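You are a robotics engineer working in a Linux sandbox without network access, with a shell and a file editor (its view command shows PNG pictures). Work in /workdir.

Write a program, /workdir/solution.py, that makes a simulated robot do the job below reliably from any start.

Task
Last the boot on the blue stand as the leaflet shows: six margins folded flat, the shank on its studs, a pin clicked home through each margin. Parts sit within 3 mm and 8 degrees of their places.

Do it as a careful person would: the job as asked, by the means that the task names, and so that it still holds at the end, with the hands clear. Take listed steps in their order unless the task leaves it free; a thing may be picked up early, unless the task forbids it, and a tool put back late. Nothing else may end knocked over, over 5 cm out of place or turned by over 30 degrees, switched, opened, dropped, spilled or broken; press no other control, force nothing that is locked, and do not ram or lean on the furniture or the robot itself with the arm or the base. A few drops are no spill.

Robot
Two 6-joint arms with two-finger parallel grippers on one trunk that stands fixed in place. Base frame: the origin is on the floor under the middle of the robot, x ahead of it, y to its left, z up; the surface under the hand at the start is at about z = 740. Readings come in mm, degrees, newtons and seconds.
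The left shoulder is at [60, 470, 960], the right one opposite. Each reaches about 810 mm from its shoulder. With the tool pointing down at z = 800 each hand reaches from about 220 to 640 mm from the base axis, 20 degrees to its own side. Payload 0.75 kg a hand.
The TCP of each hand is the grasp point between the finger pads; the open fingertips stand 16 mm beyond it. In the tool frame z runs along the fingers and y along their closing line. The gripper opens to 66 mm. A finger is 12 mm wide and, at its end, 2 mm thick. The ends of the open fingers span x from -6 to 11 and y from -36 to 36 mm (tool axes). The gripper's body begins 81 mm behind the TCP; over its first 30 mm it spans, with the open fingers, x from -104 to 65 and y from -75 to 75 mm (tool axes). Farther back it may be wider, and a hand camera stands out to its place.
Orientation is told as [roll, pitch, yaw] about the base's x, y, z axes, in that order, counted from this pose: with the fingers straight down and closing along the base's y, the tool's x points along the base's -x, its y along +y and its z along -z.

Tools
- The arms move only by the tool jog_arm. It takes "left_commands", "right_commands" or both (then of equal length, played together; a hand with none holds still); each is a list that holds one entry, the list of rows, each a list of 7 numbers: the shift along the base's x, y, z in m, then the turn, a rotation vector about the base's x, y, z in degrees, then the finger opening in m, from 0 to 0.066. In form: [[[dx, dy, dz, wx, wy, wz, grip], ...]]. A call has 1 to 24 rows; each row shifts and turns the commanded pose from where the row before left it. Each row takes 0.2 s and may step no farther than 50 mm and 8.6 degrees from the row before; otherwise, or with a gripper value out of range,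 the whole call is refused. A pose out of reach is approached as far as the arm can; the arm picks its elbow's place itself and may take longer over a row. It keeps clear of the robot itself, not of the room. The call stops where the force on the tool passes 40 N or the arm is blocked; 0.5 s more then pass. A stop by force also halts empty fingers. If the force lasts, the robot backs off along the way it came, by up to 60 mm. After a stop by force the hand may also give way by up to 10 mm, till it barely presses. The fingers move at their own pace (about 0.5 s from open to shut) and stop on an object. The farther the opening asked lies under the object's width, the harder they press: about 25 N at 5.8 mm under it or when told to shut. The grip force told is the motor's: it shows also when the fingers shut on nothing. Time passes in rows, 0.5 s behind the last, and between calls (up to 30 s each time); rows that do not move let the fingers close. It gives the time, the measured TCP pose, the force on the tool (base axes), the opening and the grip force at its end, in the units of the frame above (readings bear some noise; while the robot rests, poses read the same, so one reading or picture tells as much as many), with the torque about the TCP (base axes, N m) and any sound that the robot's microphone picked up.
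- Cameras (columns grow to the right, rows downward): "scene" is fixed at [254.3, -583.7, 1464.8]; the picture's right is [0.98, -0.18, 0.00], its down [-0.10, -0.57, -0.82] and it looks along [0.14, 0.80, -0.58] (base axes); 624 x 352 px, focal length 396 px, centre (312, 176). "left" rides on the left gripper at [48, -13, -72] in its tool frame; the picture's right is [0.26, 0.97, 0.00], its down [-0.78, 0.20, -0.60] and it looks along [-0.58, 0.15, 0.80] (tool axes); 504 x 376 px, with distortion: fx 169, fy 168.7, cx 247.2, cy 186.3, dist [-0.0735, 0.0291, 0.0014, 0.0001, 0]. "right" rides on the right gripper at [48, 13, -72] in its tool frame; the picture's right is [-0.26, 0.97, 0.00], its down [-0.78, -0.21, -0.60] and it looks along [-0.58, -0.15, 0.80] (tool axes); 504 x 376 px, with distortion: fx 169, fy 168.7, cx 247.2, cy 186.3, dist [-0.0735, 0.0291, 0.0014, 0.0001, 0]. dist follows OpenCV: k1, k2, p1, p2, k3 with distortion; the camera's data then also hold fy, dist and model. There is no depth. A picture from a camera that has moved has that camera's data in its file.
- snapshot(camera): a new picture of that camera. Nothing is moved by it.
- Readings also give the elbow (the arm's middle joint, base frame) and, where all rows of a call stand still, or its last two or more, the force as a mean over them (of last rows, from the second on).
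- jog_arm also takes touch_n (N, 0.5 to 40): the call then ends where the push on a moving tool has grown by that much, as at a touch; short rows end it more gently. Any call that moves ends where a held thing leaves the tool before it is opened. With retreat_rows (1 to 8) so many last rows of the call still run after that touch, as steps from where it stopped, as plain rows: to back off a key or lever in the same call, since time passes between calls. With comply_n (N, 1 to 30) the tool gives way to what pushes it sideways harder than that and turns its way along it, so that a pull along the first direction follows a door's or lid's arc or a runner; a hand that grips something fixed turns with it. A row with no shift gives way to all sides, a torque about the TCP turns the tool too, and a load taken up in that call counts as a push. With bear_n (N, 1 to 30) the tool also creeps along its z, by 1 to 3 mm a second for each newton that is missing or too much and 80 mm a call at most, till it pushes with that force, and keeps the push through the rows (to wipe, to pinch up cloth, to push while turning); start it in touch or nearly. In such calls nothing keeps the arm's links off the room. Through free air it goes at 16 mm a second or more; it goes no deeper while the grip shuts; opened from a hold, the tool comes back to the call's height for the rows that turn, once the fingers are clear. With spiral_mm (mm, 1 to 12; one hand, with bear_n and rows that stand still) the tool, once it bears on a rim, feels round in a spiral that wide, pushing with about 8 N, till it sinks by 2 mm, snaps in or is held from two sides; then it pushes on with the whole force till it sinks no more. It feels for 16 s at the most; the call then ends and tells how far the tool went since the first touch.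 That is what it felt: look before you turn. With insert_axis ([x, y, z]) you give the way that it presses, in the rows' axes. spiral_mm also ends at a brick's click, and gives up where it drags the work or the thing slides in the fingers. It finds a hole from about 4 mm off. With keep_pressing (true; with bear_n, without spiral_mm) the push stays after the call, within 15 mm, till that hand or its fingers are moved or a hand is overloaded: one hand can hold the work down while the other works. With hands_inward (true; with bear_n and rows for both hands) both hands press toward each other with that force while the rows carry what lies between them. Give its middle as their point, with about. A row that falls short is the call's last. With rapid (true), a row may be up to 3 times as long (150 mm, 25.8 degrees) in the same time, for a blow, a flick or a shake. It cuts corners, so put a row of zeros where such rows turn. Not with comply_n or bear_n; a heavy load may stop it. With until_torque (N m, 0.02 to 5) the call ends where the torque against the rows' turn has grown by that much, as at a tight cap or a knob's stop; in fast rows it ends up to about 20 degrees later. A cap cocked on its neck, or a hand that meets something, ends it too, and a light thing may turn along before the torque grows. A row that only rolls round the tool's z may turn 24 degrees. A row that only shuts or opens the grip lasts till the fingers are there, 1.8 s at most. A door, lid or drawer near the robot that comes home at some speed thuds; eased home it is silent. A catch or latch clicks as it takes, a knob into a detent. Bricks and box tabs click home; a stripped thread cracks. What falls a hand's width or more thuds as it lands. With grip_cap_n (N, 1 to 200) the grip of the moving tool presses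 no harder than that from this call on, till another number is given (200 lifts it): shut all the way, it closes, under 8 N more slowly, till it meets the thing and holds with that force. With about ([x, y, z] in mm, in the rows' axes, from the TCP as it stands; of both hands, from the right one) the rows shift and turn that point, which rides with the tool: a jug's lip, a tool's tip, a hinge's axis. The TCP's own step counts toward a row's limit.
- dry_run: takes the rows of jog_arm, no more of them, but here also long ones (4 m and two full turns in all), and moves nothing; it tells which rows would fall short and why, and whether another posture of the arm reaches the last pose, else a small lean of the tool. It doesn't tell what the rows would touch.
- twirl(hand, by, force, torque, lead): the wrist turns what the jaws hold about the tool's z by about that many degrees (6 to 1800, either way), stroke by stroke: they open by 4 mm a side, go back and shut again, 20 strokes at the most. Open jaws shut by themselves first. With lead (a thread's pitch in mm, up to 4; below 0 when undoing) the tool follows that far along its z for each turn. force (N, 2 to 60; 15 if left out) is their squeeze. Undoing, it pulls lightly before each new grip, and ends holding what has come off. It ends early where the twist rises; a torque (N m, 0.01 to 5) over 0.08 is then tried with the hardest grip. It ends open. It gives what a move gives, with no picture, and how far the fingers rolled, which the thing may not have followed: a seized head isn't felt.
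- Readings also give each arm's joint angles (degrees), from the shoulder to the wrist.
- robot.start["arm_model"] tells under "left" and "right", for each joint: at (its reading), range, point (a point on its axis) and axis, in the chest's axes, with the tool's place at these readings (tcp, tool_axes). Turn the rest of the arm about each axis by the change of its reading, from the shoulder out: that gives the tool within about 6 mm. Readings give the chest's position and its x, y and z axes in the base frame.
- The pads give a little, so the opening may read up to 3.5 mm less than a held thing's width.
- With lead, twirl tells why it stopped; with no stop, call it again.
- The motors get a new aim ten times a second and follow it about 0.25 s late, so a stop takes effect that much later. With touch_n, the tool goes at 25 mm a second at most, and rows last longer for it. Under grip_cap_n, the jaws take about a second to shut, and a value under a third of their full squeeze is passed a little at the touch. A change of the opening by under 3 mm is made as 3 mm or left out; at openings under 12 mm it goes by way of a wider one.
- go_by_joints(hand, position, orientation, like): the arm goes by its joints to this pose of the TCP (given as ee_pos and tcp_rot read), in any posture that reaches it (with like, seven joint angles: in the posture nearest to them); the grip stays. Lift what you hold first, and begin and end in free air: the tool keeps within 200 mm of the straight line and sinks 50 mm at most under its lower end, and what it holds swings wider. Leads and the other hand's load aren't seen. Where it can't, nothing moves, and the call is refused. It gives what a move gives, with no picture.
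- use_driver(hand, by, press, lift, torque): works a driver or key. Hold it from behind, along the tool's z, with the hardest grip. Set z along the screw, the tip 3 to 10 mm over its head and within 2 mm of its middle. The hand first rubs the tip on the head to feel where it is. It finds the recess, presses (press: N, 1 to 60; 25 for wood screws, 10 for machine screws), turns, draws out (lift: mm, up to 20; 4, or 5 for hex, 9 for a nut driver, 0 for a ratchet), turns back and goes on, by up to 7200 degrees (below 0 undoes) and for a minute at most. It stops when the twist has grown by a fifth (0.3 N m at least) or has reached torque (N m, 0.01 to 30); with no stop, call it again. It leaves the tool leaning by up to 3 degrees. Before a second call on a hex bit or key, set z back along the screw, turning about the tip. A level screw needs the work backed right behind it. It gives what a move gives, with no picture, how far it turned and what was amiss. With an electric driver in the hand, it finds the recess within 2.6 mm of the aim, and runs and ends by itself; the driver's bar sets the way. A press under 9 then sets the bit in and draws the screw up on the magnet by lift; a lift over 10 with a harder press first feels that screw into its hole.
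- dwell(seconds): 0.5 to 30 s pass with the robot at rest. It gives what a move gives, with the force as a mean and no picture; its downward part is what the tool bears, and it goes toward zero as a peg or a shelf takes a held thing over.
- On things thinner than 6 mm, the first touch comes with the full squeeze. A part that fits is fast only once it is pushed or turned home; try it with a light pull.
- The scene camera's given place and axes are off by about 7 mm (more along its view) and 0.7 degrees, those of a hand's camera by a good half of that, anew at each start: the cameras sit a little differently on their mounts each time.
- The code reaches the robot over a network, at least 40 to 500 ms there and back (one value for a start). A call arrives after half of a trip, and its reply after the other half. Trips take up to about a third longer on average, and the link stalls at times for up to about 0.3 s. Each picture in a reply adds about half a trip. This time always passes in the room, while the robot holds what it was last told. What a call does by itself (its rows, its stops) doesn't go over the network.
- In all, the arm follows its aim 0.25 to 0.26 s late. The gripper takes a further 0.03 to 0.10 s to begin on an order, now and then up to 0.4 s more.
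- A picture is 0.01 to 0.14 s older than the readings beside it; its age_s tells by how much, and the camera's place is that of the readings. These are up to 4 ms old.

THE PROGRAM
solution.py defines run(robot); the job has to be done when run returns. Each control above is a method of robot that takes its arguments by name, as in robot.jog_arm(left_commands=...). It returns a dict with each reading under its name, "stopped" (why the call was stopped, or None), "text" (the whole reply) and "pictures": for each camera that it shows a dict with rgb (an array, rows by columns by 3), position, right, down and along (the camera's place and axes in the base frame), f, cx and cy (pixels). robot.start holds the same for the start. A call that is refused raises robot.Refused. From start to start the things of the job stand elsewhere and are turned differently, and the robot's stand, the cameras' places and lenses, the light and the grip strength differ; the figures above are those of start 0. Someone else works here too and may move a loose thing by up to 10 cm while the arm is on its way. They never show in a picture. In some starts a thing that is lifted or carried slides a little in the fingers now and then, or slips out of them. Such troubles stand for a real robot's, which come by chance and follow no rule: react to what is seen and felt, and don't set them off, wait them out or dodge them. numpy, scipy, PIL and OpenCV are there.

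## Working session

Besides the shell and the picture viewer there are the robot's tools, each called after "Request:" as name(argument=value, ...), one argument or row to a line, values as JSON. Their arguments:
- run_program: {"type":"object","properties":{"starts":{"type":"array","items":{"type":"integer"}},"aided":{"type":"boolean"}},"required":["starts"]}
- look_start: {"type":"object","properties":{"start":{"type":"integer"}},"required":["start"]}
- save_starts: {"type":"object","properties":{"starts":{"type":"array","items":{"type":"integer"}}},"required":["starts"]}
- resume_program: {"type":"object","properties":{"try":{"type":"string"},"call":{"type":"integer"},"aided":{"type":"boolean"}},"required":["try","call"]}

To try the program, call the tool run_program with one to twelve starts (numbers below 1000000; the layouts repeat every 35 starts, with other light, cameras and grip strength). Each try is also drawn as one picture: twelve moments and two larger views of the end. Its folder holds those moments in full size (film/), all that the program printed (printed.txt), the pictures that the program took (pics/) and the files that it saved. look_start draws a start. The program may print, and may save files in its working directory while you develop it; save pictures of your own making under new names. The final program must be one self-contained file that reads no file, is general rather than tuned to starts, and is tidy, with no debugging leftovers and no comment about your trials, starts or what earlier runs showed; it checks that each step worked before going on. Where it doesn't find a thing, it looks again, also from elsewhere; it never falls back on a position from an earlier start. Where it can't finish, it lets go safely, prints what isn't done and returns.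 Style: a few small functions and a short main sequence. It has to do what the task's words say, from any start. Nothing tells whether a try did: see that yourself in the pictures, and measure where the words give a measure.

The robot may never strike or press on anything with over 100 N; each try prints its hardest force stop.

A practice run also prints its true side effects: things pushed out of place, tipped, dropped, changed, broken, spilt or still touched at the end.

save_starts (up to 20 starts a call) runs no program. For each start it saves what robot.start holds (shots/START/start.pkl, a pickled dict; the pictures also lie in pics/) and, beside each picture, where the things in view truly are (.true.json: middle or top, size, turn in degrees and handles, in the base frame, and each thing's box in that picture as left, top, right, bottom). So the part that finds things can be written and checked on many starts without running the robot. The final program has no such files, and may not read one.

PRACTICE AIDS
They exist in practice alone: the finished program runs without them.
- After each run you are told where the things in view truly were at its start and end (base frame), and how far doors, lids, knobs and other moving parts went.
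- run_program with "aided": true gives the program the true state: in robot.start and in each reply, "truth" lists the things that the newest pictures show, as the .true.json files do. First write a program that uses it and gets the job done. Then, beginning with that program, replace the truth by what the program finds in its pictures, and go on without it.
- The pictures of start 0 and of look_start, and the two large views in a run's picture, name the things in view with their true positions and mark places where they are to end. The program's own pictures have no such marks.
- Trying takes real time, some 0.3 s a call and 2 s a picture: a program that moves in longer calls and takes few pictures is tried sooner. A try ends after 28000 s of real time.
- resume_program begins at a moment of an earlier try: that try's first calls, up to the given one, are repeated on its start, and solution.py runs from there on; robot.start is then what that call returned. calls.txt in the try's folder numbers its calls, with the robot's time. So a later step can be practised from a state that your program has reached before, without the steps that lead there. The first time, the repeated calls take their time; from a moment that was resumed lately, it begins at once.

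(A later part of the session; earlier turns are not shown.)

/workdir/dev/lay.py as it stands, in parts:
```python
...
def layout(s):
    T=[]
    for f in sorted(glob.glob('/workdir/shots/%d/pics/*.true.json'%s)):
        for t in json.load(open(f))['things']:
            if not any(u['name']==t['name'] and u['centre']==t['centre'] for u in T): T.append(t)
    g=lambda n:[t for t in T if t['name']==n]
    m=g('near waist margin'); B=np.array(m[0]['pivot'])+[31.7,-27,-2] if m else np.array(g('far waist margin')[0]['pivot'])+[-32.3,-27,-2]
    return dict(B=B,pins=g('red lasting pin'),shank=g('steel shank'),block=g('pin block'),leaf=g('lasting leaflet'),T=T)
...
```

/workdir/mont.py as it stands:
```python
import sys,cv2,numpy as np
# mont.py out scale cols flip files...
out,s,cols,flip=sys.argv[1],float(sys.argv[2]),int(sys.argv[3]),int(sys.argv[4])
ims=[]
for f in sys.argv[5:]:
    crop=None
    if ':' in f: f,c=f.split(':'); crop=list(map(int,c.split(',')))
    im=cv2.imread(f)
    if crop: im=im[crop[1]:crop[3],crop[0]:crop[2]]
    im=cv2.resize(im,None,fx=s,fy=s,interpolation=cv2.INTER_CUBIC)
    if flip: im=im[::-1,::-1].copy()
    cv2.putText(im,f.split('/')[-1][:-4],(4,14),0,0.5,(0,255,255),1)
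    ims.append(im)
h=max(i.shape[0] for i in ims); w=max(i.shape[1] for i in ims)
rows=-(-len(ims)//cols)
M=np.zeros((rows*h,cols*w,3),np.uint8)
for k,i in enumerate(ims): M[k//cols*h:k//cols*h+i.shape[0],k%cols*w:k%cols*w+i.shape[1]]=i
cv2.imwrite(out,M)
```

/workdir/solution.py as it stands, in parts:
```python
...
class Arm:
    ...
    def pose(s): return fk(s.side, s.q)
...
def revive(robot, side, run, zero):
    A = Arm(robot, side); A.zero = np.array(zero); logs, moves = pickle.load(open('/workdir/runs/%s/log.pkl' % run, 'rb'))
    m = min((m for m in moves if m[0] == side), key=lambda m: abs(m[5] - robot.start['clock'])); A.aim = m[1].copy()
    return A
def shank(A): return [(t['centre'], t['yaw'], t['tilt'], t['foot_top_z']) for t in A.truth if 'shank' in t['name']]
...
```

```bash
cd /workdir && d=$(ls -d runs/* | tail -1); cut -c1-250 $d/printed.txt; python mont.py v/a.png 1.6 6 0 $(ls $d/pics/*left.png | tail -n 16 | sed 's/$/:160,0,360,240/')
```

```text
off [2.5, 0] 1 [ 2.43  0.12 10.02]
   8 [3.52 0.24 9.1 ] [-0.03 -0.31  0.21] [-9.1  1.6  4.3] [-0.18 -3.74 -0.64  0.18 -0.38  0.02]
   6 [3.6  0.2  9.08] [-0.15 -0.29  0.21] [-3.5  1.1  8.6] [ 0.04 -4.18 -1.98  0.18  0.08  0.02]
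   4 [ 4.43 -0.15  9.28] [-0.29 -0.46  0.3 ] [ 4.2  1.9 13.8] [ 0.95 -4.74 -3.77  0.2   0.54  0.09]
   2 [ 5.19 -0.59  8.71] [-0.33 -0.73  0.33] [ 7.5  1.6 17.1] [ 1.31 -5.53 -4.98  0.01  0.55 -0.06]
   0 [ 5.55 -0.68  8.54] [-0.28 -0.91  0.35] [ 9.7 -0.1 19.5] [ 0.83 -6.08 -5.89  0.19  0.56 -0.04]
   -2 [ 5.66 -0.83  8.44] [-0.41 -1.03  0.3 ] [ 8.   1.2 22. ] [ 1.17 -7.44 -6.38  0.29  0.57 -0.03]
[([468.0, 292.0, 924.0], -90.0, 3, [921.0, 927.0])]
  up [ 7.83 -0.22 19.24] [([471.0, 292.0, 935.0], -90.0, 3, [932.0, 938.0])]
off [0, 2.5] 5 [-0.37  2.73 10.13]
   8 [0.18 2.89 9.68] [-0.16 -0.25  0.15] [-15.7   4.4  -3.5] [ 0.32 -1.68  2.3   0.1  -0.37  0.  ]
   6 [0.46 2.78 8.86] [-0.19 -0.21 -0.07] [1.3 1.2 8.7] [ 0.59 -3.07 -2.13 -0.02  0.41 -0.12]
   4 [0.56 2.78 8.86] [-0.19 -0.22 -0.07] [-4.1  2.1  9. ] [ 0.24 -4.22 -1.75  0.15  0.38  0.08]
   2 [0.98 2.65 8.77] [-0.23 -0.31 -0.03] [-1.   1.6 12.8] [ 0.36 -5.17 -3.03  0.25  0.46  0.04]
   0 [0.54 1.3  3.23] [-0.34 -0.11 -0.12] [ 1.9 -0.3 11.9] [-0.03 -4.31 -3.15 -0.08  0.41 -0.05]
   -2 [0.65 1.29 3.03] [-0.34 -0.13 -0.11] [ 6.1 -0.8 14.6] [ 0.08 -4.63 -4.24  0.12  0.54  0.03]
[([464.0, 294.0, 919.0], -90.0, 0, [916.0, 921.0])]
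  up [ 0.37  0.7  13.76] [([463.0, 293.0, 930.0], -90.0, 0, [927.0, 932.0])]
off [-1.5, 0] 5 [-1.94 -0.54  9.64]
   8 [-0.88  0.33  9.63] [ 0.13 -0.23 -0.02] [-14.9   3.   -3.3] [-0.19 -1.62  2.08 -0.11 -0.4  -0.04]
   6 [-0.82  0.16  8.02] [-0.09 -0.24  0.23] [ 4.4 -1.9  6.6] [-0.47 -1.5  -1.88  0.12  0.48 -0.  ]
   4 [-0.15  0.14  5.91] [-0.13 -0.3   0.27] [ 4.1 -1.4  5.7] [-0.26 -1.24 -1.63  0.1   0.42 -0.03]
   2 [-0.42  0.32  4.13] [-0.16 -0.45  0.29] [ 2.5 -0.1  4.2] [ 0.16 -1.29 -1.38  0.01  0.08  0.04]
   0 [-0.34  0.25  3.23] [-0.07 -0.45  0.06] [ 2.8 -0.3  6.6] [ 0.13 -2.17 -2.01  0.01  0.14 -0.01]
   -2 [-0.24 -0.    3.13] [-0.23 -0.51 -0.01] [ 3.2  0.  11. ] [ 0.14 -3.63 -2.95  0.26  0.47  0.04]
[([463.0, 293.0, 919.0], -90.0, 0, [916.0, 921.0])]
  up [ 1.17 -0.08 15.01] [([464.0, 292.0, 931.0], -90.0, 0, [928.0, 934.0])]
off [0, -1.5] 1 [ 0.28 -1.77 10.09]
   8 [ 0.81 -1.97  8.61] [-0.02 -0.31 -0.14] [ 5.   0.7 10.2] [ 0.72 -3.05 -2.9   0.02  0.46 -0.06]
   6 [ 1.02 -1.97  8.52] [-0.03 -0.36 -0.13] [ 0.9  1.5 11.5] [ 0.41 -4.29 -2.82  0.22  0.53  0.13]
   4 [ 1.21 -1.99  8.51] [-0.09 -0.38  0.06] [ 7.1 -0.6 15.8] [ 0.24 -4.95 -4.66  0.29  0.55  0.1 ]
   2 [ 1.77 -2.25  8.44] [-0.23 -0.6   0.18] [ 9.3 -1.3 18.1] [ 0.25 -5.51 -5.54  0.28  0.52  0.04]
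   0 [ 2.01 -2.5   8.44] [-0.4  -0.78  0.29] [ 7.7 -0.8 19.3] [ 0.32 -6.25 -5.65  0.3   0.56 -0.01]
   -2 [ 2.06 -2.48  8.36] [-0.6  -1.06  0.23] [ 9.7 -1.  22. ] [ 0.47 -7.08 -6.67  0.28  0.51 -0.01]
[([465.0, 290.0, 924.0], -89.0, 0, [922.0, 927.0])]
  up [ 3.19 -2.58 19.26] [([466.0, 290.0, 935.0], -90.0, 1, [932.0, 938.0])]
off [1.5, 0] 1 [ 1.52 -0.02  9.77]
   8 [0.53 1.16 7.59] [0.24 0.05 0.02] [ 4.3 -0.3  7.4] [ 0.17 -1.92 -2.04 -0.2   0.53 -0.03]
   6 [0.71 0.7  7.17] [ 0.08  0.01 -0.01] [ 2.  -0.7  8. ] [-0.32 -2.54 -1.99  0.11  0.53  0.07]
   4 [0.47 0.26 4.08] [-0.04 -0.03  0.16] [ 2.3 -1.   7.9] [-0.37 -2.45 -2.01  0.16  0.49  0.03]
   2 [0.77 0.16 3.88] [-0.04 -0.07 -0.03] [-21.5   5.1  -0.4] [-0.07 -3.84  2.11 -0.03 -0.33 -0.01]
   0 [0.9  0.13 2.99] [-0.09 -0.26  0.02] [ 8.7 -0.6 17.8] [ 0.35 -5.5  -5.32  0.3   0.62  0.12]
   -2 [0.93 0.11 3.  ] [-0.13 -0.37  0.07] [ 6.6  1.  18.4] [ 0.82 -6.11 -5.2   0.27  0.64  0.07]
[([464.0, 293.0, 919.0], -90.0, 0, [916.0, 921.0])]
  up [ 0.79  1.49 13.99] [([464.0, 294.0, 930.0], -90.0, 1, [927.0, 933.0])]
off [0, 0] 5 [-0.82 -0.56 10.56]
   8 [-0.31 -0.38  9.34] [-0.28  0.06  0.16] [-17.3   2.5  -3.4] [-0.69 -1.97  2.3   0.11 -0.45  0.04]
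   6 [0.61 0.22 8.36] [-0.23 -0.03  0.29] [ 8.8 -1.8  4.8] [ 0.05 -0.03 -1.8  -0.04  0.49 -0.03]
   4 [0.5  0.14 4.57] [-0.15 -0.11 -0.04] [ 4.2 -0.8  7.6] [ 0.03 -2.04 -2.13 -0.11  0.46 -0.09]
   2 [0.81 0.53 3.98] [-0.14 -0.24 -0.06] [ 6.4  0.9 13.1] [ 0.74 -4.1  -3.89  0.22  0.48  0.15]
   0 [0.81 0.53 3.99] [-0.13 -0.22  0.03] [-0.1  2.  11.7] [ 0.55 -4.61 -2.81  0.22  0.46  0.11]
   -2 [0.9  0.5  3.87] [-0.22 -0.26 -0.06] [ 6.1 -0.3 18.8] [ 0.32 -6.36 -5.34  0.22  0.58  0.  ]
[([464.0, 293.0, 919.0], -90.0, 0, [916.0, 921.0])]
3 [0.88 0.48 3.76] [ 6.5 -1.2 14.1]
6 [0.87 0.43 3.74] [ 3.1 -0.2 16.8]
10 [0.96 0.2  3.03] [ 7.4 -1.2 19.8]
[([464.0, 293.0, 919.0], -90.0, 0, [916.0, 921.0])]
[([463.0, 293.0, 919.0], -90.0, 0, [916.0, 921.0])]
[([463.0, 293.0, 919.0], -90.0, 0, [916.0, 921.0])]
2 [-1.37  0.64  6.73] [ 5.4 -3.2  9.8]
6 [-1.21  0.75  6.54] [10.  -1.  18.9]
10 [-1.14  0.8   6.56] [10.1 -0.7 22.5]
15 [-0.98  0.72  6.5 ] [ 1.4  0.4 25.2]
[([464.0, 293.0, 919.0], -90.0, 0, [916.0, 921.0])]
                                                                                                                                                                                                                                                          
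```

View /workdir/v/a.png

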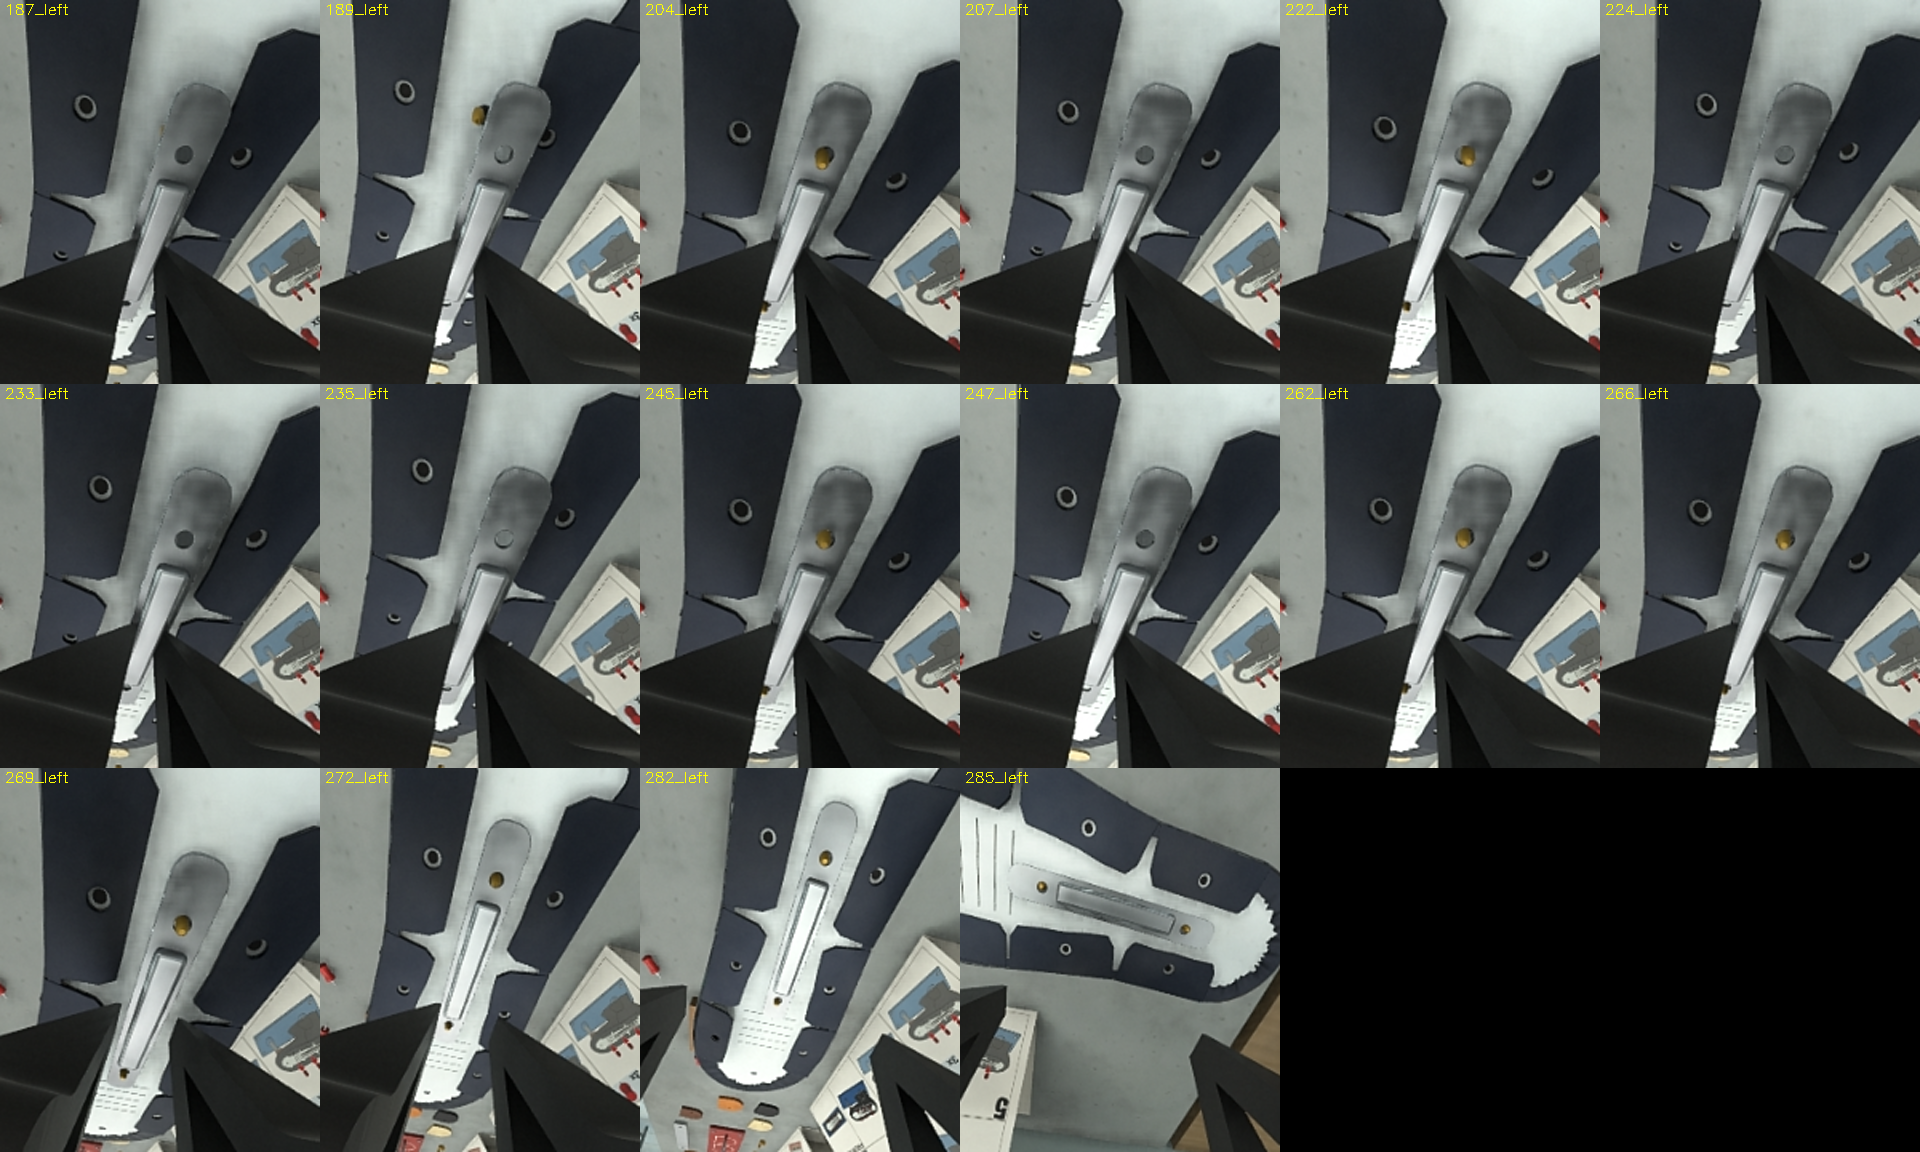

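```bash
mkdir -p /workdir/src && cd /workdir && cat > src/p1_arm.py <<'EOF'
"""Last the boot: fold six margins, set the shank on its studs, click six pins home.

Lengths are in mm, angles in degrees, forces in N. The arms first calibrate themselves with
their hand cameras; everything is then looked at again just before it is touched.
"""
from collections import namedtuple
from itertools import combinations, product

import cv2
import numpy as np
from scipy import ndimage, optimize

RAD = np.pi / 180
UP = np.array([0, 0, 1.])
TABLE, SOLE = 740., 916.


class Trouble(Exception):
    """A step did not come off."""


# ---------------------------------------------------------------- geometry

def rx(a):
    c, s = np.cos(a * RAD), np.sin(a * RAD)
    return np.array([[1, 0, 0], [0, c, -s], [0, s, c]])


def ry(a):
    c, s = np.cos(a * RAD), np.sin(a * RAD)
    return np.array([[c, 0, s], [0, 1, 0], [-s, 0, c]])


def rz(a):
    c, s = np.cos(a * RAD), np.sin(a * RAD)
    return np.array([[c, -s, 0], [s, c, 0], [0, 0, 1]])


def turn(vector):
    return cv2.Rodrigues(np.asarray(vector, float) * RAD)[0]


def rotvec(R):
    return cv2.Rodrigues(R)[0].ravel() / RAD


def norm(v):
    return np.linalg.norm(v, axis=-1)


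def unit(v):
    return np.asarray(v, float) / norm(v)[..., None]


def bearing(v):
    return np.arctan2(v[1], v[0]) / RAD


def attitude(heading, tilt):
    """Tool axes with a level closing line; tilt > 0 leans the fingertips ahead, camera side low."""
    return rz(heading) @ ry(-tilt) @ np.diag([-1., 1., -1.])


class Pose(namedtuple('Pose', 'at axes')):
    """A place and three axes (the columns). A part's first axis runs along it, a pin's to its point."""

    def __call__(self, local):
        return self.at + np.asarray(local, float) @ self.axes.T

    def __mul__(self, other):
        return Pose(self(other.at), self.axes @ other.axes)

    def inverse(self):
        return Pose(-self.at @ self.axes, self.axes.T)

    def moved(self, shift):
        return Pose(self.at + shift, self.axes)


# ---------------------------------------------------------------- the arms

SHOULDER = {'left': np.array([60, 470, 960.]), 'right': np.array([60, -470, 960.])}
UPPER, BEND, FORE, HAND = 305.94, 11.31, 300., 199.8
FLANGE = np.array([[0, 0, 1.], [0, 1, 0], [-1, 0, 0]])
LOW, HIGH = np.array([[-170, -100, 8, -160, 8, -168.], [170, 72, 160, 160, 120, 168.]])
SOFT = np.array([0.5, 0.26, 0.15, 1., 0.3, 1.])      # degrees that each joint gives per N m
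TIP = np.array([3.4, 0, 16.])                        # middle of the fingers' ends, tool frame
TIP_EDGE = np.array([4.9, 0, 0])                     # from there to a fingertip's corner


def chain(side, q):
    """The tool's pose, and a point and the direction of each joint's axis."""
    waist = rz(q[0])
    forearm = waist @ ry(q[1] + q[2] - 90)
    rolled = forearm @ rx(q[3])
    axes = rolled @ ry(q[4]) @ rx(q[5]) @ FLANGE
    shoulder = SHOULDER[side]
    elbow = shoulder + UPPER * (waist @ ry(q[1] + BEND))[:, 2]
    wrist = elbow + FORE * forearm[:, 0]
    return (Pose(wrist + HAND * axes[:, 2], axes), np.array([shoulder, shoulder, elbow, wrist, wrist, wrist]),
            np.array([UP, waist[:, 1], waist[:, 1], forearm[:, 0], rolled[:, 1], axes[:, 2]]))


def jacobian(side, q, point=(0, 0, 0)):
    tool, places, axes = chain(side, q)
    return np.vstack([np.cross(axes, tool(point) - places).T * RAD, axes.T])


def joints_for(side, tool):
    """Joint angles for a tool pose; None if it is out of reach."""
    w = tool([0, 0, -HAND]) - SHOULDER[side]
    d = norm(w)
    if not 120 < d < UPPER + FORE - 6:
        return None
    waist = bearing(w)
    shoulder = (np.arctan2(norm(w[:2]), w[2]) - np.arccos((UPPER**2 + d**2 - FORE**2) / (2 * UPPER * d))) / RAD - BEND
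    elbow = np.arccos((d**2 - UPPER**2 - FORE**2) / (2 * UPPER * FORE)) / RAD + BEND
    M = (rz(waist) @ ry(shoulder + elbow - 90)).T @ tool.axes @ FLANGE.T
    q = np.array([waist, shoulder, elbow, bearing([-M[2, 0], M[1, 0]]),
                  np.arccos(np.clip(M[0, 0], -1, 1)) / RAD, bearing([M[0, 2], M[0, 1]])])
    return q if (q > LOW).all() and (q < HIGH).all() else None


def slack(side, q):
    """How far each joint's aim lies from where it rests, and its play in friction to either side."""
    tool, places, _ = chain(side, q)
    arms = 0.74 * places[2] + 1.21 * places[3] + 76 * tool.axes[:, 2] - 1.95 * places[0]
    load = 9.81e-3 * norm(arms[:2])
    return (np.array([0, -0.05 - 0.13 * load, -0.1, 0, 0, 0]),
            np.array([0.13, 0.5 + 0.08 * load, 0.45, 0.17, 0.24, 0.13]))


def placed(point, at, axes):
    """The tool pose with these axes that has this point of the tool at that place."""
    return Pose(at - axes @ point, axes)


class Arm:
    """One arm. `error` holds the calibration: six joint offsets, the camera's shift and its turn."""

    def __init__(self, robot, side):
        self.robot, self.side = robot, side
        self.error, self.opening, self.way = np.zeros(12), 66., np.zeros(6)
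        self.read(robot.start)
        self.aim = self.raw + slack(side, self.raw)[0]
        picture = robot.start['pictures'][side]
        U, _, V = np.linalg.svd(np.array([picture['right'], picture['down'], picture['along']]).T)
        self.mount = Pose(np.array([48.4, -12.6 if side == 'left' else 12.6, -72.4]), self.tool.axes.T @ U @ V)

    @property
    def q(self):
        return self.raw + self.error[:6]

    @property
    def tool(self):
        return chain(self.side, self.q)[0]

    def read(self, reply):
        side = self.side
        q = np.delete(reply[side + '_joint angles'], 2) * ([-1, 1, 1, -1, 1, -1] if side == 'left' else 1)
        tool, J = chain(side, q)[0], jacobian(side, q)
        roll, pitch, yaw = reply[side + '_tcp_rot']
        axes = rz(yaw) @ ry(pitch) @ rx(roll) @ attitude(0, 0)
        miss = np.r_[reply[side + '_ee_pos'] - tool.at, rotvec(axes @ tool.axes.T)]
        self.raw = q + np.linalg.solve(J.T @ J + np.eye(6), J.T @ miss)
        self.width = reply[side + '_gripper_width']
        self.stopped, self.clicked = reply.get('stopped'), 'heard: snap' in reply.get('text', '')

    def send(self, aims, hold=0):
        """Lead the motors through these joint aims, then stand still for some rows."""
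        rows, last = [], chain(self.side, self.aim)[0]
        for aim in aims:
            tool = chain(self.side, aim)[0]
            shift, spin = tool.at - last.at, rotvec(tool.axes @ last.axes.T)
            n = int(max(norm(shift) / 48, norm(spin) / 8.3)) + 1
            rows += [[*map(float, shift / n / 1000), *map(float, spin / n), self.opening / 1000]] * n
            last, self.aim = tool, aim
        rows += [[0.] * 6 + [self.opening / 1000]] * hold
        for first in range(0, len(rows), 24):
            self.read(self.robot.jog_arm(**{self.side + '_commands': [rows[first:first + 24]]}))
            if self.stopped:
                self.aim = self.raw.copy()
                return

    def follow(self, path, hold=0, touching=False):
        """Go through these joint angles, aiming ahead of each joint by its sag and friction."""
        before, reached, aim, aims = self.q, self.q, self.aim, []
        for q in path:
            sag, play = slack(self.side, q)
            moves = np.abs(q - reached) > 0.05
            self.way = np.where(moves, np.sign(q - reached), self.way)
            reached = np.where(moves, q, reached)
            aim = np.where(moves, q - self.error[:6] + sag + self.way * play, aim)
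            aims.append(aim)
        self.send(aims, hold)
        if not touching and not self.stopped:
            sag, play = slack(self.side, self.q)
            lead = self.aim - self.raw - sag
            usual = np.where(np.abs(self.q - before) > 0.15, self.way * play, lead.clip(-play, play))
            self.aim = self.aim - 0.7 * (lead - usual)

    def joints(self, tool):
        q = joints_for(self.side, tool)
        if q is None:
            raise Trouble('the %s arm does not reach that far' % self.side)
        return q

    def glide(self, goal, step=6., touching=False):
        """Go to a tool pose along a straight line. A stretched arm's friction may stop it on the way."""
        for _ in range(3):
            start = self.tool.at
            n = int(norm(goal.at - start) / step) + 1
            self.follow([self.joints(Pose(start + (goal.at - start) * k / n, goal.axes)) for k in range(1, n + 1)],
                        touching=touching)
            if touching or not self.stopped:
                return

    def nudge(self, point, at, touching=False):
        """Bring a point of the tool a few mm on, sparing the stiff joints a change of direction."""
        J, miss = jacobian(self.side, self.q, point)[:3], at - self.tool(point)
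        ease = np.array([1, 0.15, 0.5, 1.5, 2, 0.3])
        for _ in range(2):
            step = ease * (J.T @ np.linalg.solve(J @ np.diag(ease) @ J.T + 0.02 * np.eye(3), miss))
            ease = ease * np.where(step * self.way < 0, [0.6, 0.05, 0.2, 0.7, 0.6, 1], 1)
        self.follow([self.q + step], touching=touching)

    def settle(self, goal, point=TIP, within=0.5):
        """Bring a point of the tool to where it is in the goal pose, in free air."""
        q = self.joints(goal)
        for _ in range(6):
            miss, askew = norm(goal(point) - self.tool(point)), norm(rotvec(goal.axes @ self.tool.axes.T))
            if miss > 4 or askew > 1.6:
                self.follow([q])
            elif miss > within:
                self.nudge(point, goal(point))
            else:
                return

    def press(self, force, point, ahead=0.5):
        """Push with a point of the tool, and go on by `ahead` if what it touches gives way."""
        J = jacobian(self.side, self.q, point)
        sag, play = slack(self.side, self.q)
        step = np.linalg.solve(J.T @ J + 1e-3 * np.eye(6), J[:3].T @ unit(force))
        self.way = np.sign(step)
        aim = self.raw + sag + (step / 0.03).clip(-1, 1) * play + step * ahead + SOFT * (J[:3].T @ force) / RAD / 1000
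        self.send([(self.aim + aim) / 2, aim], hold=1)

    def relax(self):
        self.send([self.raw + slack(self.side, self.raw)[0]], hold=1)

    def grip(self, opening):
        if opening != self.opening:
            self.opening = float(opening)
            self.send([], hold=3)

    def snap(self):
        return View(self, self.robot.snapshot(camera=self.side)['pictures'][self.side])


EOF
cat > src/p2_room.py <<'EOF'
# ---------------------------------------------------------------- keeping clear of things

# Balls that cover the gripper: x, y, z in the tool frame, radius, and the gap to keep.
HAND_BALLS = np.array([[-78, 0, -112, 30, 12], [-95, 0, -135, 32, 12], [-45, 0, -125, 28, 12], [0, 50, -100, 26, 12],
                       [0, -50, -100, 26, 12], [0, 0, -105, 35, 12], [46, 0, -88, 21, 12], [0, 0, -150, 35, 15]])
FINGER_BALLS = np.array([[0.8, 1, 13, 2.2, 1.5], [6, 1, 13, 2.2, 1.5], [3, 3, 4, 5, 2], [2, 8, -12, 10, 4],
                         [0, 15, -40, 18, 8], [0, 20, -68, 23, 10]])
# Boxes: low corner, high corner, rounding. The boot's are told from the middle of its sole, toe to -y,
# the pin block's from the table under the middle of the shank on its rails, with x along the shank.
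STAND_BOXES = [([-46, -135, -66], [46, 112, 4], 20), ([-40, -10, -176], [40, 115, -40], 25),
               ([-14, -108, -176], [14, -76, -50], 10), ([-48, -150, -186], [48, 120, -167], 0)]
UPRIGHT_BOX = ([-42, -80, -10], [42, 80, 24], 4)
BLOCK_BOXES = [([-52, -120, -10], [52, -48, 20], 0), ([-52, -48, -10], [52, 24, 6], 0),
               ([-35, -27, 0], [-27, 27, 20], 0), ([27, -27, 0], [35, 27, 20], 0)]
PIN_BOX = ([-9, -9, -7], [9, 9, 7], 6)


def balls(side, q, opening):
    """Middles, radii and wanted gaps of the balls that cover hand and forearm."""
    tool, places, _ = chain(side, q)
    finger = FINGER_BALLS + [0, opening / 2, 0, 0, 0]
    table = np.vstack([finger, finger * [1, -1, 1, 1, 1], HAND_BALLS])
    forearm = np.linspace(places[3], places[2], 7)
    return np.vstack([tool(table[:, :3]), forearm]), np.r_[table[:, 3], [33] * 7], np.r_[table[:, 4], [15] * 7]


class Room:
    """What is known of the table: the boot, the pin block and the loose pins."""

    def __init__(self):
        self.boot, self.block, self.pins = None, None, []
        self.bristling = True        # margins or pins stand up from the sole
        self.farthest = 0.           # the leaflet stands beyond whatever lies on the table

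    def obstacles(self, but=None):
        """A function that tells how far points are from everything except the pin at `but`."""
        boxes = [(self.boot, box) for box in STAND_BOXES + [UPRIGHT_BOX] * self.bristling] if self.boot else []
        boxes += [(self.block, box) for box in BLOCK_BOXES] if self.block else []
        boxes += [(Pose(pin, np.eye(3)), PIN_BOX) for pin in self.pins if but is None or norm(pin - but) > 12]
        foot = max(self.boot.at[0] + 115, self.farthest + 45) if self.boot else 560
        middle = np.array([pose(np.add(low, high) / 2) for pose, (low, high, _) in boxes]).reshape(-1, 3)
        axes = np.array([pose.axes for pose, _ in boxes]).reshape(-1, 3, 3)
        half = np.array([np.subtract(high, low) / 2 - round_ for _, (low, high, round_) in boxes]).reshape(-1, 1, 3)
        rounding = np.array([box[2] for _, box in boxes]).reshape(-1, 1)

        def distance(points):
            height = points[:, 2] - TABLE
            leaflet = np.maximum(0.86 * (foot - points[:, 0]) + 0.51 * height, height - 270)
            out = np.abs((points - middle[:, None]) @ axes) - half
            to_boxes = norm(np.maximum(out, 0)) + np.minimum(out.max(2, initial=-99), 0) - rounding
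            return np.vstack([height, leaflet, to_boxes]).min(0)
        return distance

    def overhang(self, point):
        """How far a point is too near the table's front edge for a thing that may fall."""
        return max(0., self.boot.at[0] - 165 - point[0])


def strain(side, tool, distance, opening, margin=0.):
    """How awkward a tool pose is: stretched, near a joint's end or near an obstacle. inf if impossible."""
    q = joints_for(side, tool)
    if q is None:
        return np.inf
    middles, radii, wanted = balls(side, q, opening)
    gaps = distance(middles) - radii
    if gaps.min() < margin - 3:
        return np.inf
    stretch = norm(tool([0, 0, -HAND]) - SHOULDER[side])
    return ((max(0, stretch - 520) / 25) ** 2 + (max(0, 30 - q[4]) / 8) ** 2
            + ((np.maximum(0, 8 - np.minimum(q - LOW, HIGH - q)) / 3) ** 2).sum()
            + 4 * (np.maximum(0, 1 - (gaps - margin) / wanted) ** 2).sum())


def lifted(side, q):
    """Postures over this one, drawn in as far as is needed, to pass things by."""
    tool = chain(side, q)[0]
    inward = unit((SHOULDER[side] - tool.at) * [1, 1, 0])
    found = [np.r_[q[0], -15, 95, q[3:]], np.r_[q[0], -15, 95, 0, 90, q[5]]]
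    for rise, pull in ((50, 0), (110, 0), (190, 0), (260, 0), (20, 70), (120, 90), (230, 110)):
        options = (tool.moved(rise * UP + (pull + more) * inward) for more in (0, 25, 50, 90))
        near = [pose for pose in options if norm(pose([0, 0, -HAND]) - SHOULDER[side]) < 565]
        found += [joints_for(side, pose) for pose in near[:1]]
    return [q for q in found if q is not None]


def steps(side, a, b):
    """Joint angles from a to b, a row's worth apart."""
    start, end = chain(side, a)[0], chain(side, b)[0]
    n = int(max(np.abs(b - a).max() / 6, norm(end.at - start.at) / 28, norm(rotvec(end.axes @ start.axes.T)) / 6)) + 1
    return list(np.linspace(a, b, n + 1)[1:])


def route(arm, room, goal):
    """The cheapest clear way to these joint angles, by up to two postures in between."""
    distance, side, costs = room.obstacles(), arm.side, {}
    stops = [arm.q, goal] + lifted(side, arm.q) + lifted(side, goal)
    carrying = arm.opening == 0 and arm.width > 5

    def gap(q):
        middles, radii, _ = balls(side, q, max(arm.width, arm.opening))
        return (distance(middles) - radii).min()
    least = min(8, gap(arm.q) - 3, gap(goal) - 3)

    def leg(i, j):
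        if (i, j) not in costs:
            path = steps(side, stops[i], stops[j])
            gaps = np.array([gap(q) for q in path])
            costs[i, j] = len(path) + 2 + ((np.maximum(0, 30 - gaps) / 5) ** 2).sum() + 1e4 * (gaps.min() < least)
            if carrying:
                costs[i, j] += sum(room.overhang(chain(side, q)[0].at) for q in path) / 10
        return costs[i, j]

    def total(way):
        return sum(leg(i, j) for i, j in zip(way, way[1:]))
    way = (0, 1)
    for more in (1, 2):
        if total(way) > len(steps(side, arm.q, goal)) + 14 * more:
            way = min([way] + [(0, *by, 1) for by in product(range(2, len(stops)), repeat=more)], key=total)
    if total(way) > 1e4:
        raise Trouble('the %s arm finds no clear way' % side)
    path = [q for i, j in zip(way, way[1:]) for q in steps(side, stops[i], stops[j])]
    before = path[-2] if len(path) > 1 else arm.q
    return path[:-1] + [before + (goal - before) * part for part in (0.55, 0.87, 1)]


def travel(arm, room, tool):
    """Take the tool to a pose through free air."""
    goal = arm.joints(tool)
    for _ in range(4):
        arm.follow(route(arm, room, goal), hold=1)
        if not arm.stopped and norm(arm.tool.at - tool.at) < 15:
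            return
    raise Trouble('the %s arm is held up on its way' % arm.side)


def park(arm, room):
    home = Pose(SHOULDER[arm.side] + [230, 0, 90], attitude(0, 0))
    if norm(arm.tool.at - home.at) > 30:
        travel(arm, room, home)


EOF
cat > src/p3_see.py <<'EOF'
# ---------------------------------------------------------------- seeing

SIGHT = np.array([-0.26, 0, 0.966])      # the middle of the camera's free view past the fingers, tool frame
# The insole's holes (near toe to heel, far toe to heel) and the tack in its toe, told like the boot's boxes.
DOTS = np.array([[-29.1, -52.8, 0], [-23.8, 0.2, 0], [-19.7, 52.7, 0], [27.4, -52.9, 0], [24.1, 0.1, 0],
                 [20.5, 52.6, 0], [0.6, -91.4, -1]])


class View:
    """A hand camera's picture. Its place follows the arm's calibration."""

    def __init__(self, arm, picture):
        self.arm, self.raw = arm, arm.raw.copy()
        self.rgb = np.asarray(picture['rgb'], np.float32)
        self.lens = np.array([[picture['f'], 0, picture['cx'] - 0.5],
                              [0, picture.get('fy', picture['f']), picture['cy'] - 0.5], [0, 0, 1]])
        self.dist = np.array(picture.get('dist', np.zeros(5)), float)

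    def camera(self, error=None):
        error, mount = self.arm.error if error is None else error, self.arm.mount
        tool = chain(self.arm.side, self.raw + error[:6])[0]
        return tool * Pose(mount.at + error[6:9], mount.axes @ turn(error[9:12]))

    def rays(self, pixels):
        """Directions in the camera's frame, scaled to a depth of 1."""
        seen = (np.reshape(pixels, (-1, 2)) - self.lens[:2, 2]) / np.diag(self.lens)[:2]
        flat = seen
        for _ in range(12):
            flat = flat + seen - self.distorted(flat)
        return np.c_[flat, np.ones(len(flat))]

    def distorted(self, flat):
        k1, k2, p1, p2, k3 = self.dist
        x, y = flat[..., 0], flat[..., 1]
        r = np.minimum(x * x + y * y, 4.5)
        gain = 1 + r * (k1 + r * (k2 + r * k3))
        return np.stack([x * gain + 2 * p1 * x * y + p2 * (r + 2 * x * x), y * gain + p1 * (r + 2 * y * y) + 2 * p2 * x * y], -1)

    def flat(self, points):
        local = self.camera().inverse()(points)
        return local[..., :2] / np.maximum(local[..., 2:], 1e-3)

    def pixels(self, points):
        return self.distorted(self.flat(points)) * np.diag(self.lens)[:2] + self.lens[:2, 2]

    def colours(self, points):
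        """The picture's colours at these places (rows by columns by 3); black outside it."""
        pixels = self.pixels(points).clip(-9, 9999).astype(np.float32)
        return cv2.remap(self.rgb, pixels[..., 0], pixels[..., 1], cv2.INTER_LINEAR)

    def on_level(self, rays, height):
        camera = self.camera()
        rays = rays @ camera.axes.T
        return camera.at + rays * ((height - camera.at[2]) / np.minimum(rays[:, 2:], -1e-3))


def level_grid(middle, half, cell):
    """Places on a level rectangle, rows along x."""
    x, y = (np.arange(-h, h + cell, cell) for h in half)
    return middle + np.stack(np.meshgrid(x, y, [0.], indexing='ij'), -1)[:, :, 0]


def dark_dots(view):
    """Rays to the small dark dots on white ground."""
    grey = view.rgb.mean(2)
    ground = cv2.morphologyEx(grey, cv2.MORPH_CLOSE, cv2.getStructuringElement(cv2.MORPH_ELLIPSE, (13, 13)))
    labels, _ = ndimage.label((grey < 0.75 * ground) & (ground > 120))
    found = []
    for k, box in enumerate(ndimage.find_objects(labels), 1):
        box = tuple(slice(max(s.start - 3, 0), s.stop + 3) for s in box)
        dot = labels[box] == k
        blurred = ndimage.binary_dilation(dot)
        rim = grey[box][ndimage.binary_dilation(blurred, iterations=2) & ~blurred]
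        colour = view.rgb[box][dot].mean(0) / view.rgb[box][~dot].mean(0) if not dot.all() else np.ones(3)
        if 2 <= dot.sum() <= 130 and rim.min() > 0.7 * np.median(rim) and colour[0] - colour[2] < 0.1:
            row, column = ndimage.center_of_mass((1 - grey[box] / np.median(rim)).clip(1e-6) * blurred)
            found.append([column + box[1].start, row + box[0].start])
    return view.rays(found)


Blob = namedtuple('Blob', 'view ray size outline')


def red_blobs(view):
    """The whole red patches: the ray to the middle, the solid angle and the outline at a depth of 1."""
    red, green, blue = np.moveaxis(view.rgb, 2, 0)
    chroma = np.minimum(red - green, red - 2 * green + blue)
    labels, _ = ndimage.label(ndimage.binary_dilation(cv2.blur(chroma / (red + 20), (2, 2)) > 0.3))
    found = []
    for k, box in enumerate(ndimage.find_objects(labels), 1):
        if any(s.start < 2 or s.stop > n - 2 or s.stop - s.start > 130 for s, n in zip(box, labels.shape)):
            continue
        box = tuple(slice(s.start - 2, s.stop + 2) for s in box)
        patch = chroma[box] * ndimage.binary_dilation(labels[box] == k)
        cover = patch / np.maximum(cv2.dilate(patch, np.ones((5, 5))), 0.3 * patch.max() + 1)
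        mask = cv2.resize(cover, None, fx=6, fy=6, interpolation=cv2.INTER_LINEAR) > 0.5
        contours = cv2.findContours(mask.astype(np.uint8), cv2.RETR_EXTERNAL, cv2.CHAIN_APPROX_SIMPLE)[0]
        if mask.sum() < 36 * 5:
            continue
        hull = cv2.convexHull(max(contours, key=cv2.contourArea))[:, 0]
        outline = view.rays((hull + 0.5) / 6 - 0.5 + [box[1].start, box[0].start])[:, :2]
        m = cv2.moments((outline * 100).astype(np.float32))
        if m['m00'] > 0:
            ray = np.array([m['m10'] / m['m00'] / 100, m['m01'] / m['m00'] / 100, 1])
            found.append(Blob(view, ray, m['m00'] / 1e4 / norm(ray) ** 3, outline))
    return found


def pin_sized(blob, point):
    return 70 < blob.size * norm(point - blob.view.camera().at) ** 2 < 380


def triangulate(views):
    """The pins that two or more of these pictures agree on: the place of each and its blobs."""
    blobs = [blob for view in views for blob in red_blobs(view)]
    eyes = np.array([blob.view.camera().at for blob in blobs])
    rays = np.array([unit(blob.view.camera().axes @ blob.ray) for blob in blobs])

    def meeting(ids):
        across = np.eye(3) - rays[ids, :, None] * rays[ids, None]
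        return np.linalg.solve(across.sum(0) + 1e-9 * np.eye(3), np.einsum('nij,nj->i', across, eyes[ids]))

    def witnesses(point):
        miss = norm(np.cross(point - eyes, rays)) / (3 + 0.012 * norm(point - eyes))
        return [(k, miss[k]) for k in np.flatnonzero(miss < 1) if pin_sized(blobs[k], point)]
    options = []
    for i, j in combinations(range(len(blobs)), 2):
        if blobs[i].view is not blobs[j].view and rays[i] @ rays[j] < 0.99:
            point = meeting([i, j])
            if -8 < point[2] - TABLE < 40 or 0 < point[2] - SOLE < 25:
                seen = witnesses(point)
                options.append((sum(1.5 - miss for _, miss in seen) - abs(point[2] - TABLE - 6) / 400, [k for k, _ in seen]))
    pins, used = [], set()
    for _, ids in sorted(options, reverse=True):
        if len({blobs[k].view for k in ids}) >= 2 and not used & set(ids):
            used |= set(ids)
            point = meeting(ids)
            if all(norm(point - other) > 14 for other, _ in pins):
                pins.append((point, [blobs[k] for k in ids]))
    return pins


def match(seen, known, gate):
    """Pairs of seen and known points that agree but for a shift under `gate` and a slight turn."""
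    best, pairs = 0, []
    for i, j in product(range(len(seen)), range(len(known))):
        shift = (known[j] - seen[i])[:2]
        if norm(shift) < gate:
            miss = norm(seen[:, None, :2] + shift - known[:, :2]) / (3 + 0.09 * norm(known - known[j]))
            score = np.maximum(0, 1.5 - miss.min(0)).sum() - norm(shift) / gate
            if score > best:
                best, pairs = score, [(miss[:, k].argmin(), k) for k in range(len(known)) if miss[:, k].min() < 1]
    return pairs


def viewpoint(arm, room, target, far, prefer, margin=20.):
    """A clear tool pose that shows the target from about that far, with the lowest prefer(tool)."""
    distance, best = room.obstacles(but=target), (np.inf, None)
    for heading, tilt, stretch in product(range(-180, 180, 20), range(-30, 61, 10), (1, 1.4)):
        tool = placed(arm.mount.at + far * stretch * SIGHT, target, attitude(heading, tilt))
        cost = prefer(tool) + 8 * (stretch - 1)
        if cost < best[0]:
            line = np.linspace(target, tool(arm.mount.at), 16)[3:]
            cost += strain(arm.side, tool, distance, 66, margin) + 3 * np.maximum(0, 1 - distance(line) / 12).sum()
            best = min(best, (cost, tool), key=lambda option: option[0])
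    return best


def look(arm, room, target, far, prefer, margin=20.):
    tool = viewpoint(arm, room, target, far, prefer, margin)[1]
    if tool is None:
        raise Trouble('the %s camera gets no view' % arm.side)
    arm.opening = 66.
    travel(arm, room, tool)
    return arm.snap()


def held_like(heading, tilt):
    return lambda tool: (norm(rotvec(tool.axes @ attitude(heading, tilt).T)) / 14) ** 2


# ---------------------------------------------------------------- calibration

class Calibration:
    """Fits the arms' errors, the boot's pose and the pins' places to all that the cameras saw of them."""
    SPREAD = np.array([2.5, 1.5, 1.5, 2.5, 2.5, 2.5, 5, 5, 6, 0.5, 0.5, 0.5])

    def __init__(self, arms, room):
        self.arms, self.room, self.pins, self.sightings = arms, room, np.zeros((0, 3)), []

    def add(self, view, rays, marks, blur):
        """`marks` numbers the insole's dots first, then the pins; `blur` is how vague they are."""
        if len(marks):
            self.sightings.append((view, unit(np.array(rays)), np.array(marks), blur))

    def misses(self, x):
        errors = dict(zip(self.arms, x[:24].reshape(2, 12)))
        marks = np.vstack([Pose(x[24:27], rz(x[27]))(DOTS), x[28:].reshape(-1, 3)])
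        out = [(x[:24].reshape(2, 12) / self.SPREAD).ravel(), [(x[26] - SOLE) / 1., x[27] / 10]]
        for view, rays, ids, blur in self.sightings:
            local = view.camera(errors[view.arm]).inverse()(marks[ids])
            out.append(((unit(local) - rays) / (0.0012 + blur / norm(local))[:, None]).ravel())
        return np.concatenate(out + [(marks[len(DOTS):] - self.pins).ravel() / 30])

    def fit(self):
        boot = self.room.boot
        x = np.r_[np.ravel([arm.error for arm in self.arms]), boot.at, bearing(boot.axes[:, 0]), self.pins.ravel()]
        for scale in (20, 1.5):
            x = optimize.least_squares(self.misses, x, loss='soft_l1' if scale > 2 else 'cauchy', f_scale=scale,
                                       x_scale='jac', max_nfev=8, ftol=1e-3).x
        for arm, error in zip(self.arms, x[:24].reshape(2, 12)):
            arm.error = error
        self.room.boot, self.pins = Pose(x[24:27], rz(x[27])), x[28:].reshape(-1, 3)
        self.room.pins = list(self.pins)


def find_boot(left, room):
    """Set the boot's rough pose from a picture of its white insole in the dark upper."""
    cells = level_grid(np.zeros(3), (60, 150), 3.)
    for at, heading in (([420, 220, 1100], 0), ([400, 80, 1080], -25), ([470, 330, 1090], -10)):
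        travel(left, room, Pose(np.array(at, float), attitude(heading, 15)))
        grid = level_grid(np.array([470, at[1] - 30, SOLE]), (190, 360), 3.)
        grey, best = left.snap().colours(grid).mean(2), (0,)
        for yaw in range(-24, 25, 6):
            x, y, _ = np.moveaxis(cells @ rz(yaw), 2, 0)
            oval = (np.abs(x) / (29 - 0.05 * y)) ** 3 + (np.abs(y + 8) / 107) ** 3
            pattern = np.where(oval < 1, 1., np.where(oval < 3, -1., -0.2)).astype(np.float32)
            _, score, _, (column, row) = cv2.minMaxLoc(cv2.matchTemplate(grey, pattern, cv2.TM_CCOEFF_NORMED))
            best = max(best, (score, yaw, row, column))
        if best[0] > 0.5:
            room.boot = Pose(grid[best[2], best[3]] - cells[0, 0], rz(best[1]))
            return
    raise Trouble('the boot is not to be seen')


def calibrate_on_boot(left, room, calibration):
    good = 0
    for heading, tilt in ((0, 0), (-50, 10), (-100, 20), (-140, -10), (-70, 40), (-20, -20), (50, -10), (40, 30), (10, 50),
                          (-30, 30), (-90, 0), (20, 15), (-40, -10), (-110, 30)):
        view = look(left, room, room.boot([0, -10, 0]), 150 if good < 3 else 125, held_like(heading, tilt), 35 if good < 3 else 15)
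        rays = dark_dots(view)
        pairs = match(view.on_level(rays, room.boot.at[2]), room.boot(DOTS), 30 if good < 5 else 15)
        if len(pairs) >= (4 if good < 3 else 3):
            calibration.add(view, [rays[i] for i, _ in pairs], [j for _, j in pairs], 0.05)
            calibration.fit()
            good += 1
        if good == 9:
            break
    if good < 6:
        raise Trouble('the holes in the insole are not to be seen')


# Places on the table, told from the boot, with the hand's heading and tilt for a wide look at them.
OVERVIEWS = {'left': [(100, -90, -80, 20), (-120, -40, -10, 0), (-130, -200, -70, 0), (20, -300, -40, 20), (-60, -370, -10, 20)],
             'right': [(-110, -380, 10, 0), (40, -340, 40, 15), (-100, -220, 70, 10), (90, -200, 70, 30)]}


def overviews(arm, room):
    for x, y, heading, tilt in OVERVIEWS[arm.side]:
        yield look(arm, room, room.boot([x, y, TABLE - SOLE]), 290, held_like(heading, tilt), 35)


def calibrate_on_pins(right, room, calibration):
    """Bring the right arm into the left arm's frame, on the pins that the left camera has placed."""
    def add(view, gate):
        blobs = [blob for blob in red_blobs(view) if pin_sized(blob, view.on_level(blob.ray[None], TABLE + 8)[0])]
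        rays = np.array([blob.ray for blob in blobs]).reshape(-1, 3)
        known = calibration.pins
        eye = view.camera().at
        on_table = view.on_level((known - eye) @ view.camera().axes, TABLE + 8)
        pairs = match(view.on_level(rays, TABLE + 8), on_table, gate)
        if len(pairs) >= (3 if gate > 25 else 1):
            calibration.add(view, [rays[i] for i, _ in pairs], [len(DOTS) + j for _, j in pairs], 0.3)
            calibration.fit()
            return len(pairs)
        return 0
    count, views = 0, []
    for view in overviews(right, room):
        count += add(view, 60 if count < 8 else 20)
        views.append(view)
    near = sorted(room.pins, key=lambda pin: norm(pin - [330, -200, TABLE]))[:2]
    for k, (heading, tilt) in enumerate(((90, 20), (130, -10), (40, 40), (20, -20), (-30, 25), (-50, -10))):
        count += add(look(right, room, near[k % len(near)], 130, held_like(heading, tilt), 20), 20)
    if count < 12:
        raise Trouble('the right camera finds too few pins to calibrate on')
    return views


def calibrate(left, right, room):
    """Find the boot and the pins and calibrate both arms on them. Gives the wide pictures of the table."""
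    calibration = Calibration((left, right), room)
    park(right, room)
    find_boot(left, room)
    calibrate_on_boot(left, room, calibration)
    views = list(overviews(left, room))
    pins = [(at, blobs) for at, blobs in triangulate(views) if at[2] < TABLE + 40]
    calibration.pins = np.array([at for at, _ in pins]).reshape(-1, 3)
    for view in views:
        seen = [(blob.ray, len(DOTS) + k) for k, (_, blobs) in enumerate(pins) for blob in blobs if blob.view is view]
        calibration.add(view, [ray for ray, _ in seen], [k for _, k in seen], 0.3)
    calibration.fit()
    park(left, room)
    views += calibrate_on_pins(right, room, calibration)
    park(right, room)
    return views


EOF
cat > src/dbg.py <<'EOF'
# ---- development harness (not part of the final program)
import pickle, time, signal, traceback, functools
np.set_printoptions(precision=2, suppress=True, linewidth=190)
LOG = dict(views=[], moves=[], notes=[], start=None)
STATE = dict(truth=None, clock=0., calls=0, t0=time.time(), arms={})
def note(*a): print('[%d %.0fs]' % (STATE['calls'], STATE['clock']), *a)
class Spy:
    def __init__(s, robot): s.r = robot; s.start = robot.start; s.Refused = robot.Refused
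    def jog_arm(s, **kw):
        r = s.r.jog_arm(**kw); STATE['calls'] += 1; STATE['clock'] = r['clock']; side = list(kw)[0].split('_')[0]
        extra = [k for k in r['text'].split('\n') if k.split(':')[0].split('_')[0].split(' ')[0] not in ('clock', 'left', 'right', 'chest', 'stops') or 'short' in k]
        if extra: note('TEXT', str(extra)[:260])
        STATE['force'] = r[side + '_wrist_force']; STATE['reply'] = r
        return r
    def snapshot(s, camera):
        r = s.r.snapshot(camera=camera); STATE['calls'] += 1; STATE['truth'] = r.get('truth'); STATE['pic'] = r['pictures'][camera]; return r
_read, _snap, _init = Arm.read, Arm.snap, Arm.__init__
def init(s, robot, side): _init(s, robot, side); STATE['arms'][side] = s
def read(s, r):
    _read(s, r)
    if hasattr(s, 'aim'): LOG['moves'].append(dict(side=s.side, call=STATE['calls'], aim=s.aim.copy(), raw=s.raw.copy(), error=s.error.copy(), force=np.array(r[s.side + '_wrist_force']), torque=np.array(r[s.side + '_wrist_torque']), width=s.width, opening=s.opening, way=s.way.copy()))
def snap(s):
    v = _snap(s); import sys; v.k = len(LOG['views']); f = sys._getframe(1)
    pic = dict(STATE['pic']); pic['rgb'] = cv2.imencode('.png', np.ascontiguousarray(pic['rgb']))[1]
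    LOG['views'].append(dict(side=s.side, call=STATE['calls'], raw=s.raw.copy(), error=s.error.copy(), mount=tuple(s.mount), pic=pic, truth=STATE['truth'], width=s.width, by=f.f_code.co_name + '<' + f.f_back.f_code.co_name))
    return v
Arm.read, Arm.snap, Arm.__init__ = read, snap, init
def guard(main):
    def run(robot):
        def bang(*a): raise KeyboardInterrupt('watchdog')
        signal.signal(signal.SIGALRM, bang); signal.alarm(3000)
        LOG['start'] = robot.start.get('truth')
        try: main(Spy(robot))
        except BaseException: print(traceback.format_exc())
        note('END real %.0f s, cpu %.0f s, %d pictures' % (time.time() - STATE['t0'], time.process_time(), len(LOG['views'])))
        LOG['errors'] = {k: a.error for k, a in STATE['arms'].items()}
        pickle.dump(LOG, open('log.pkl', 'wb')); print(' ' * 1900)
    return run
EOF
cat > src/t1.py <<'EOF'
_add = Calibration.add
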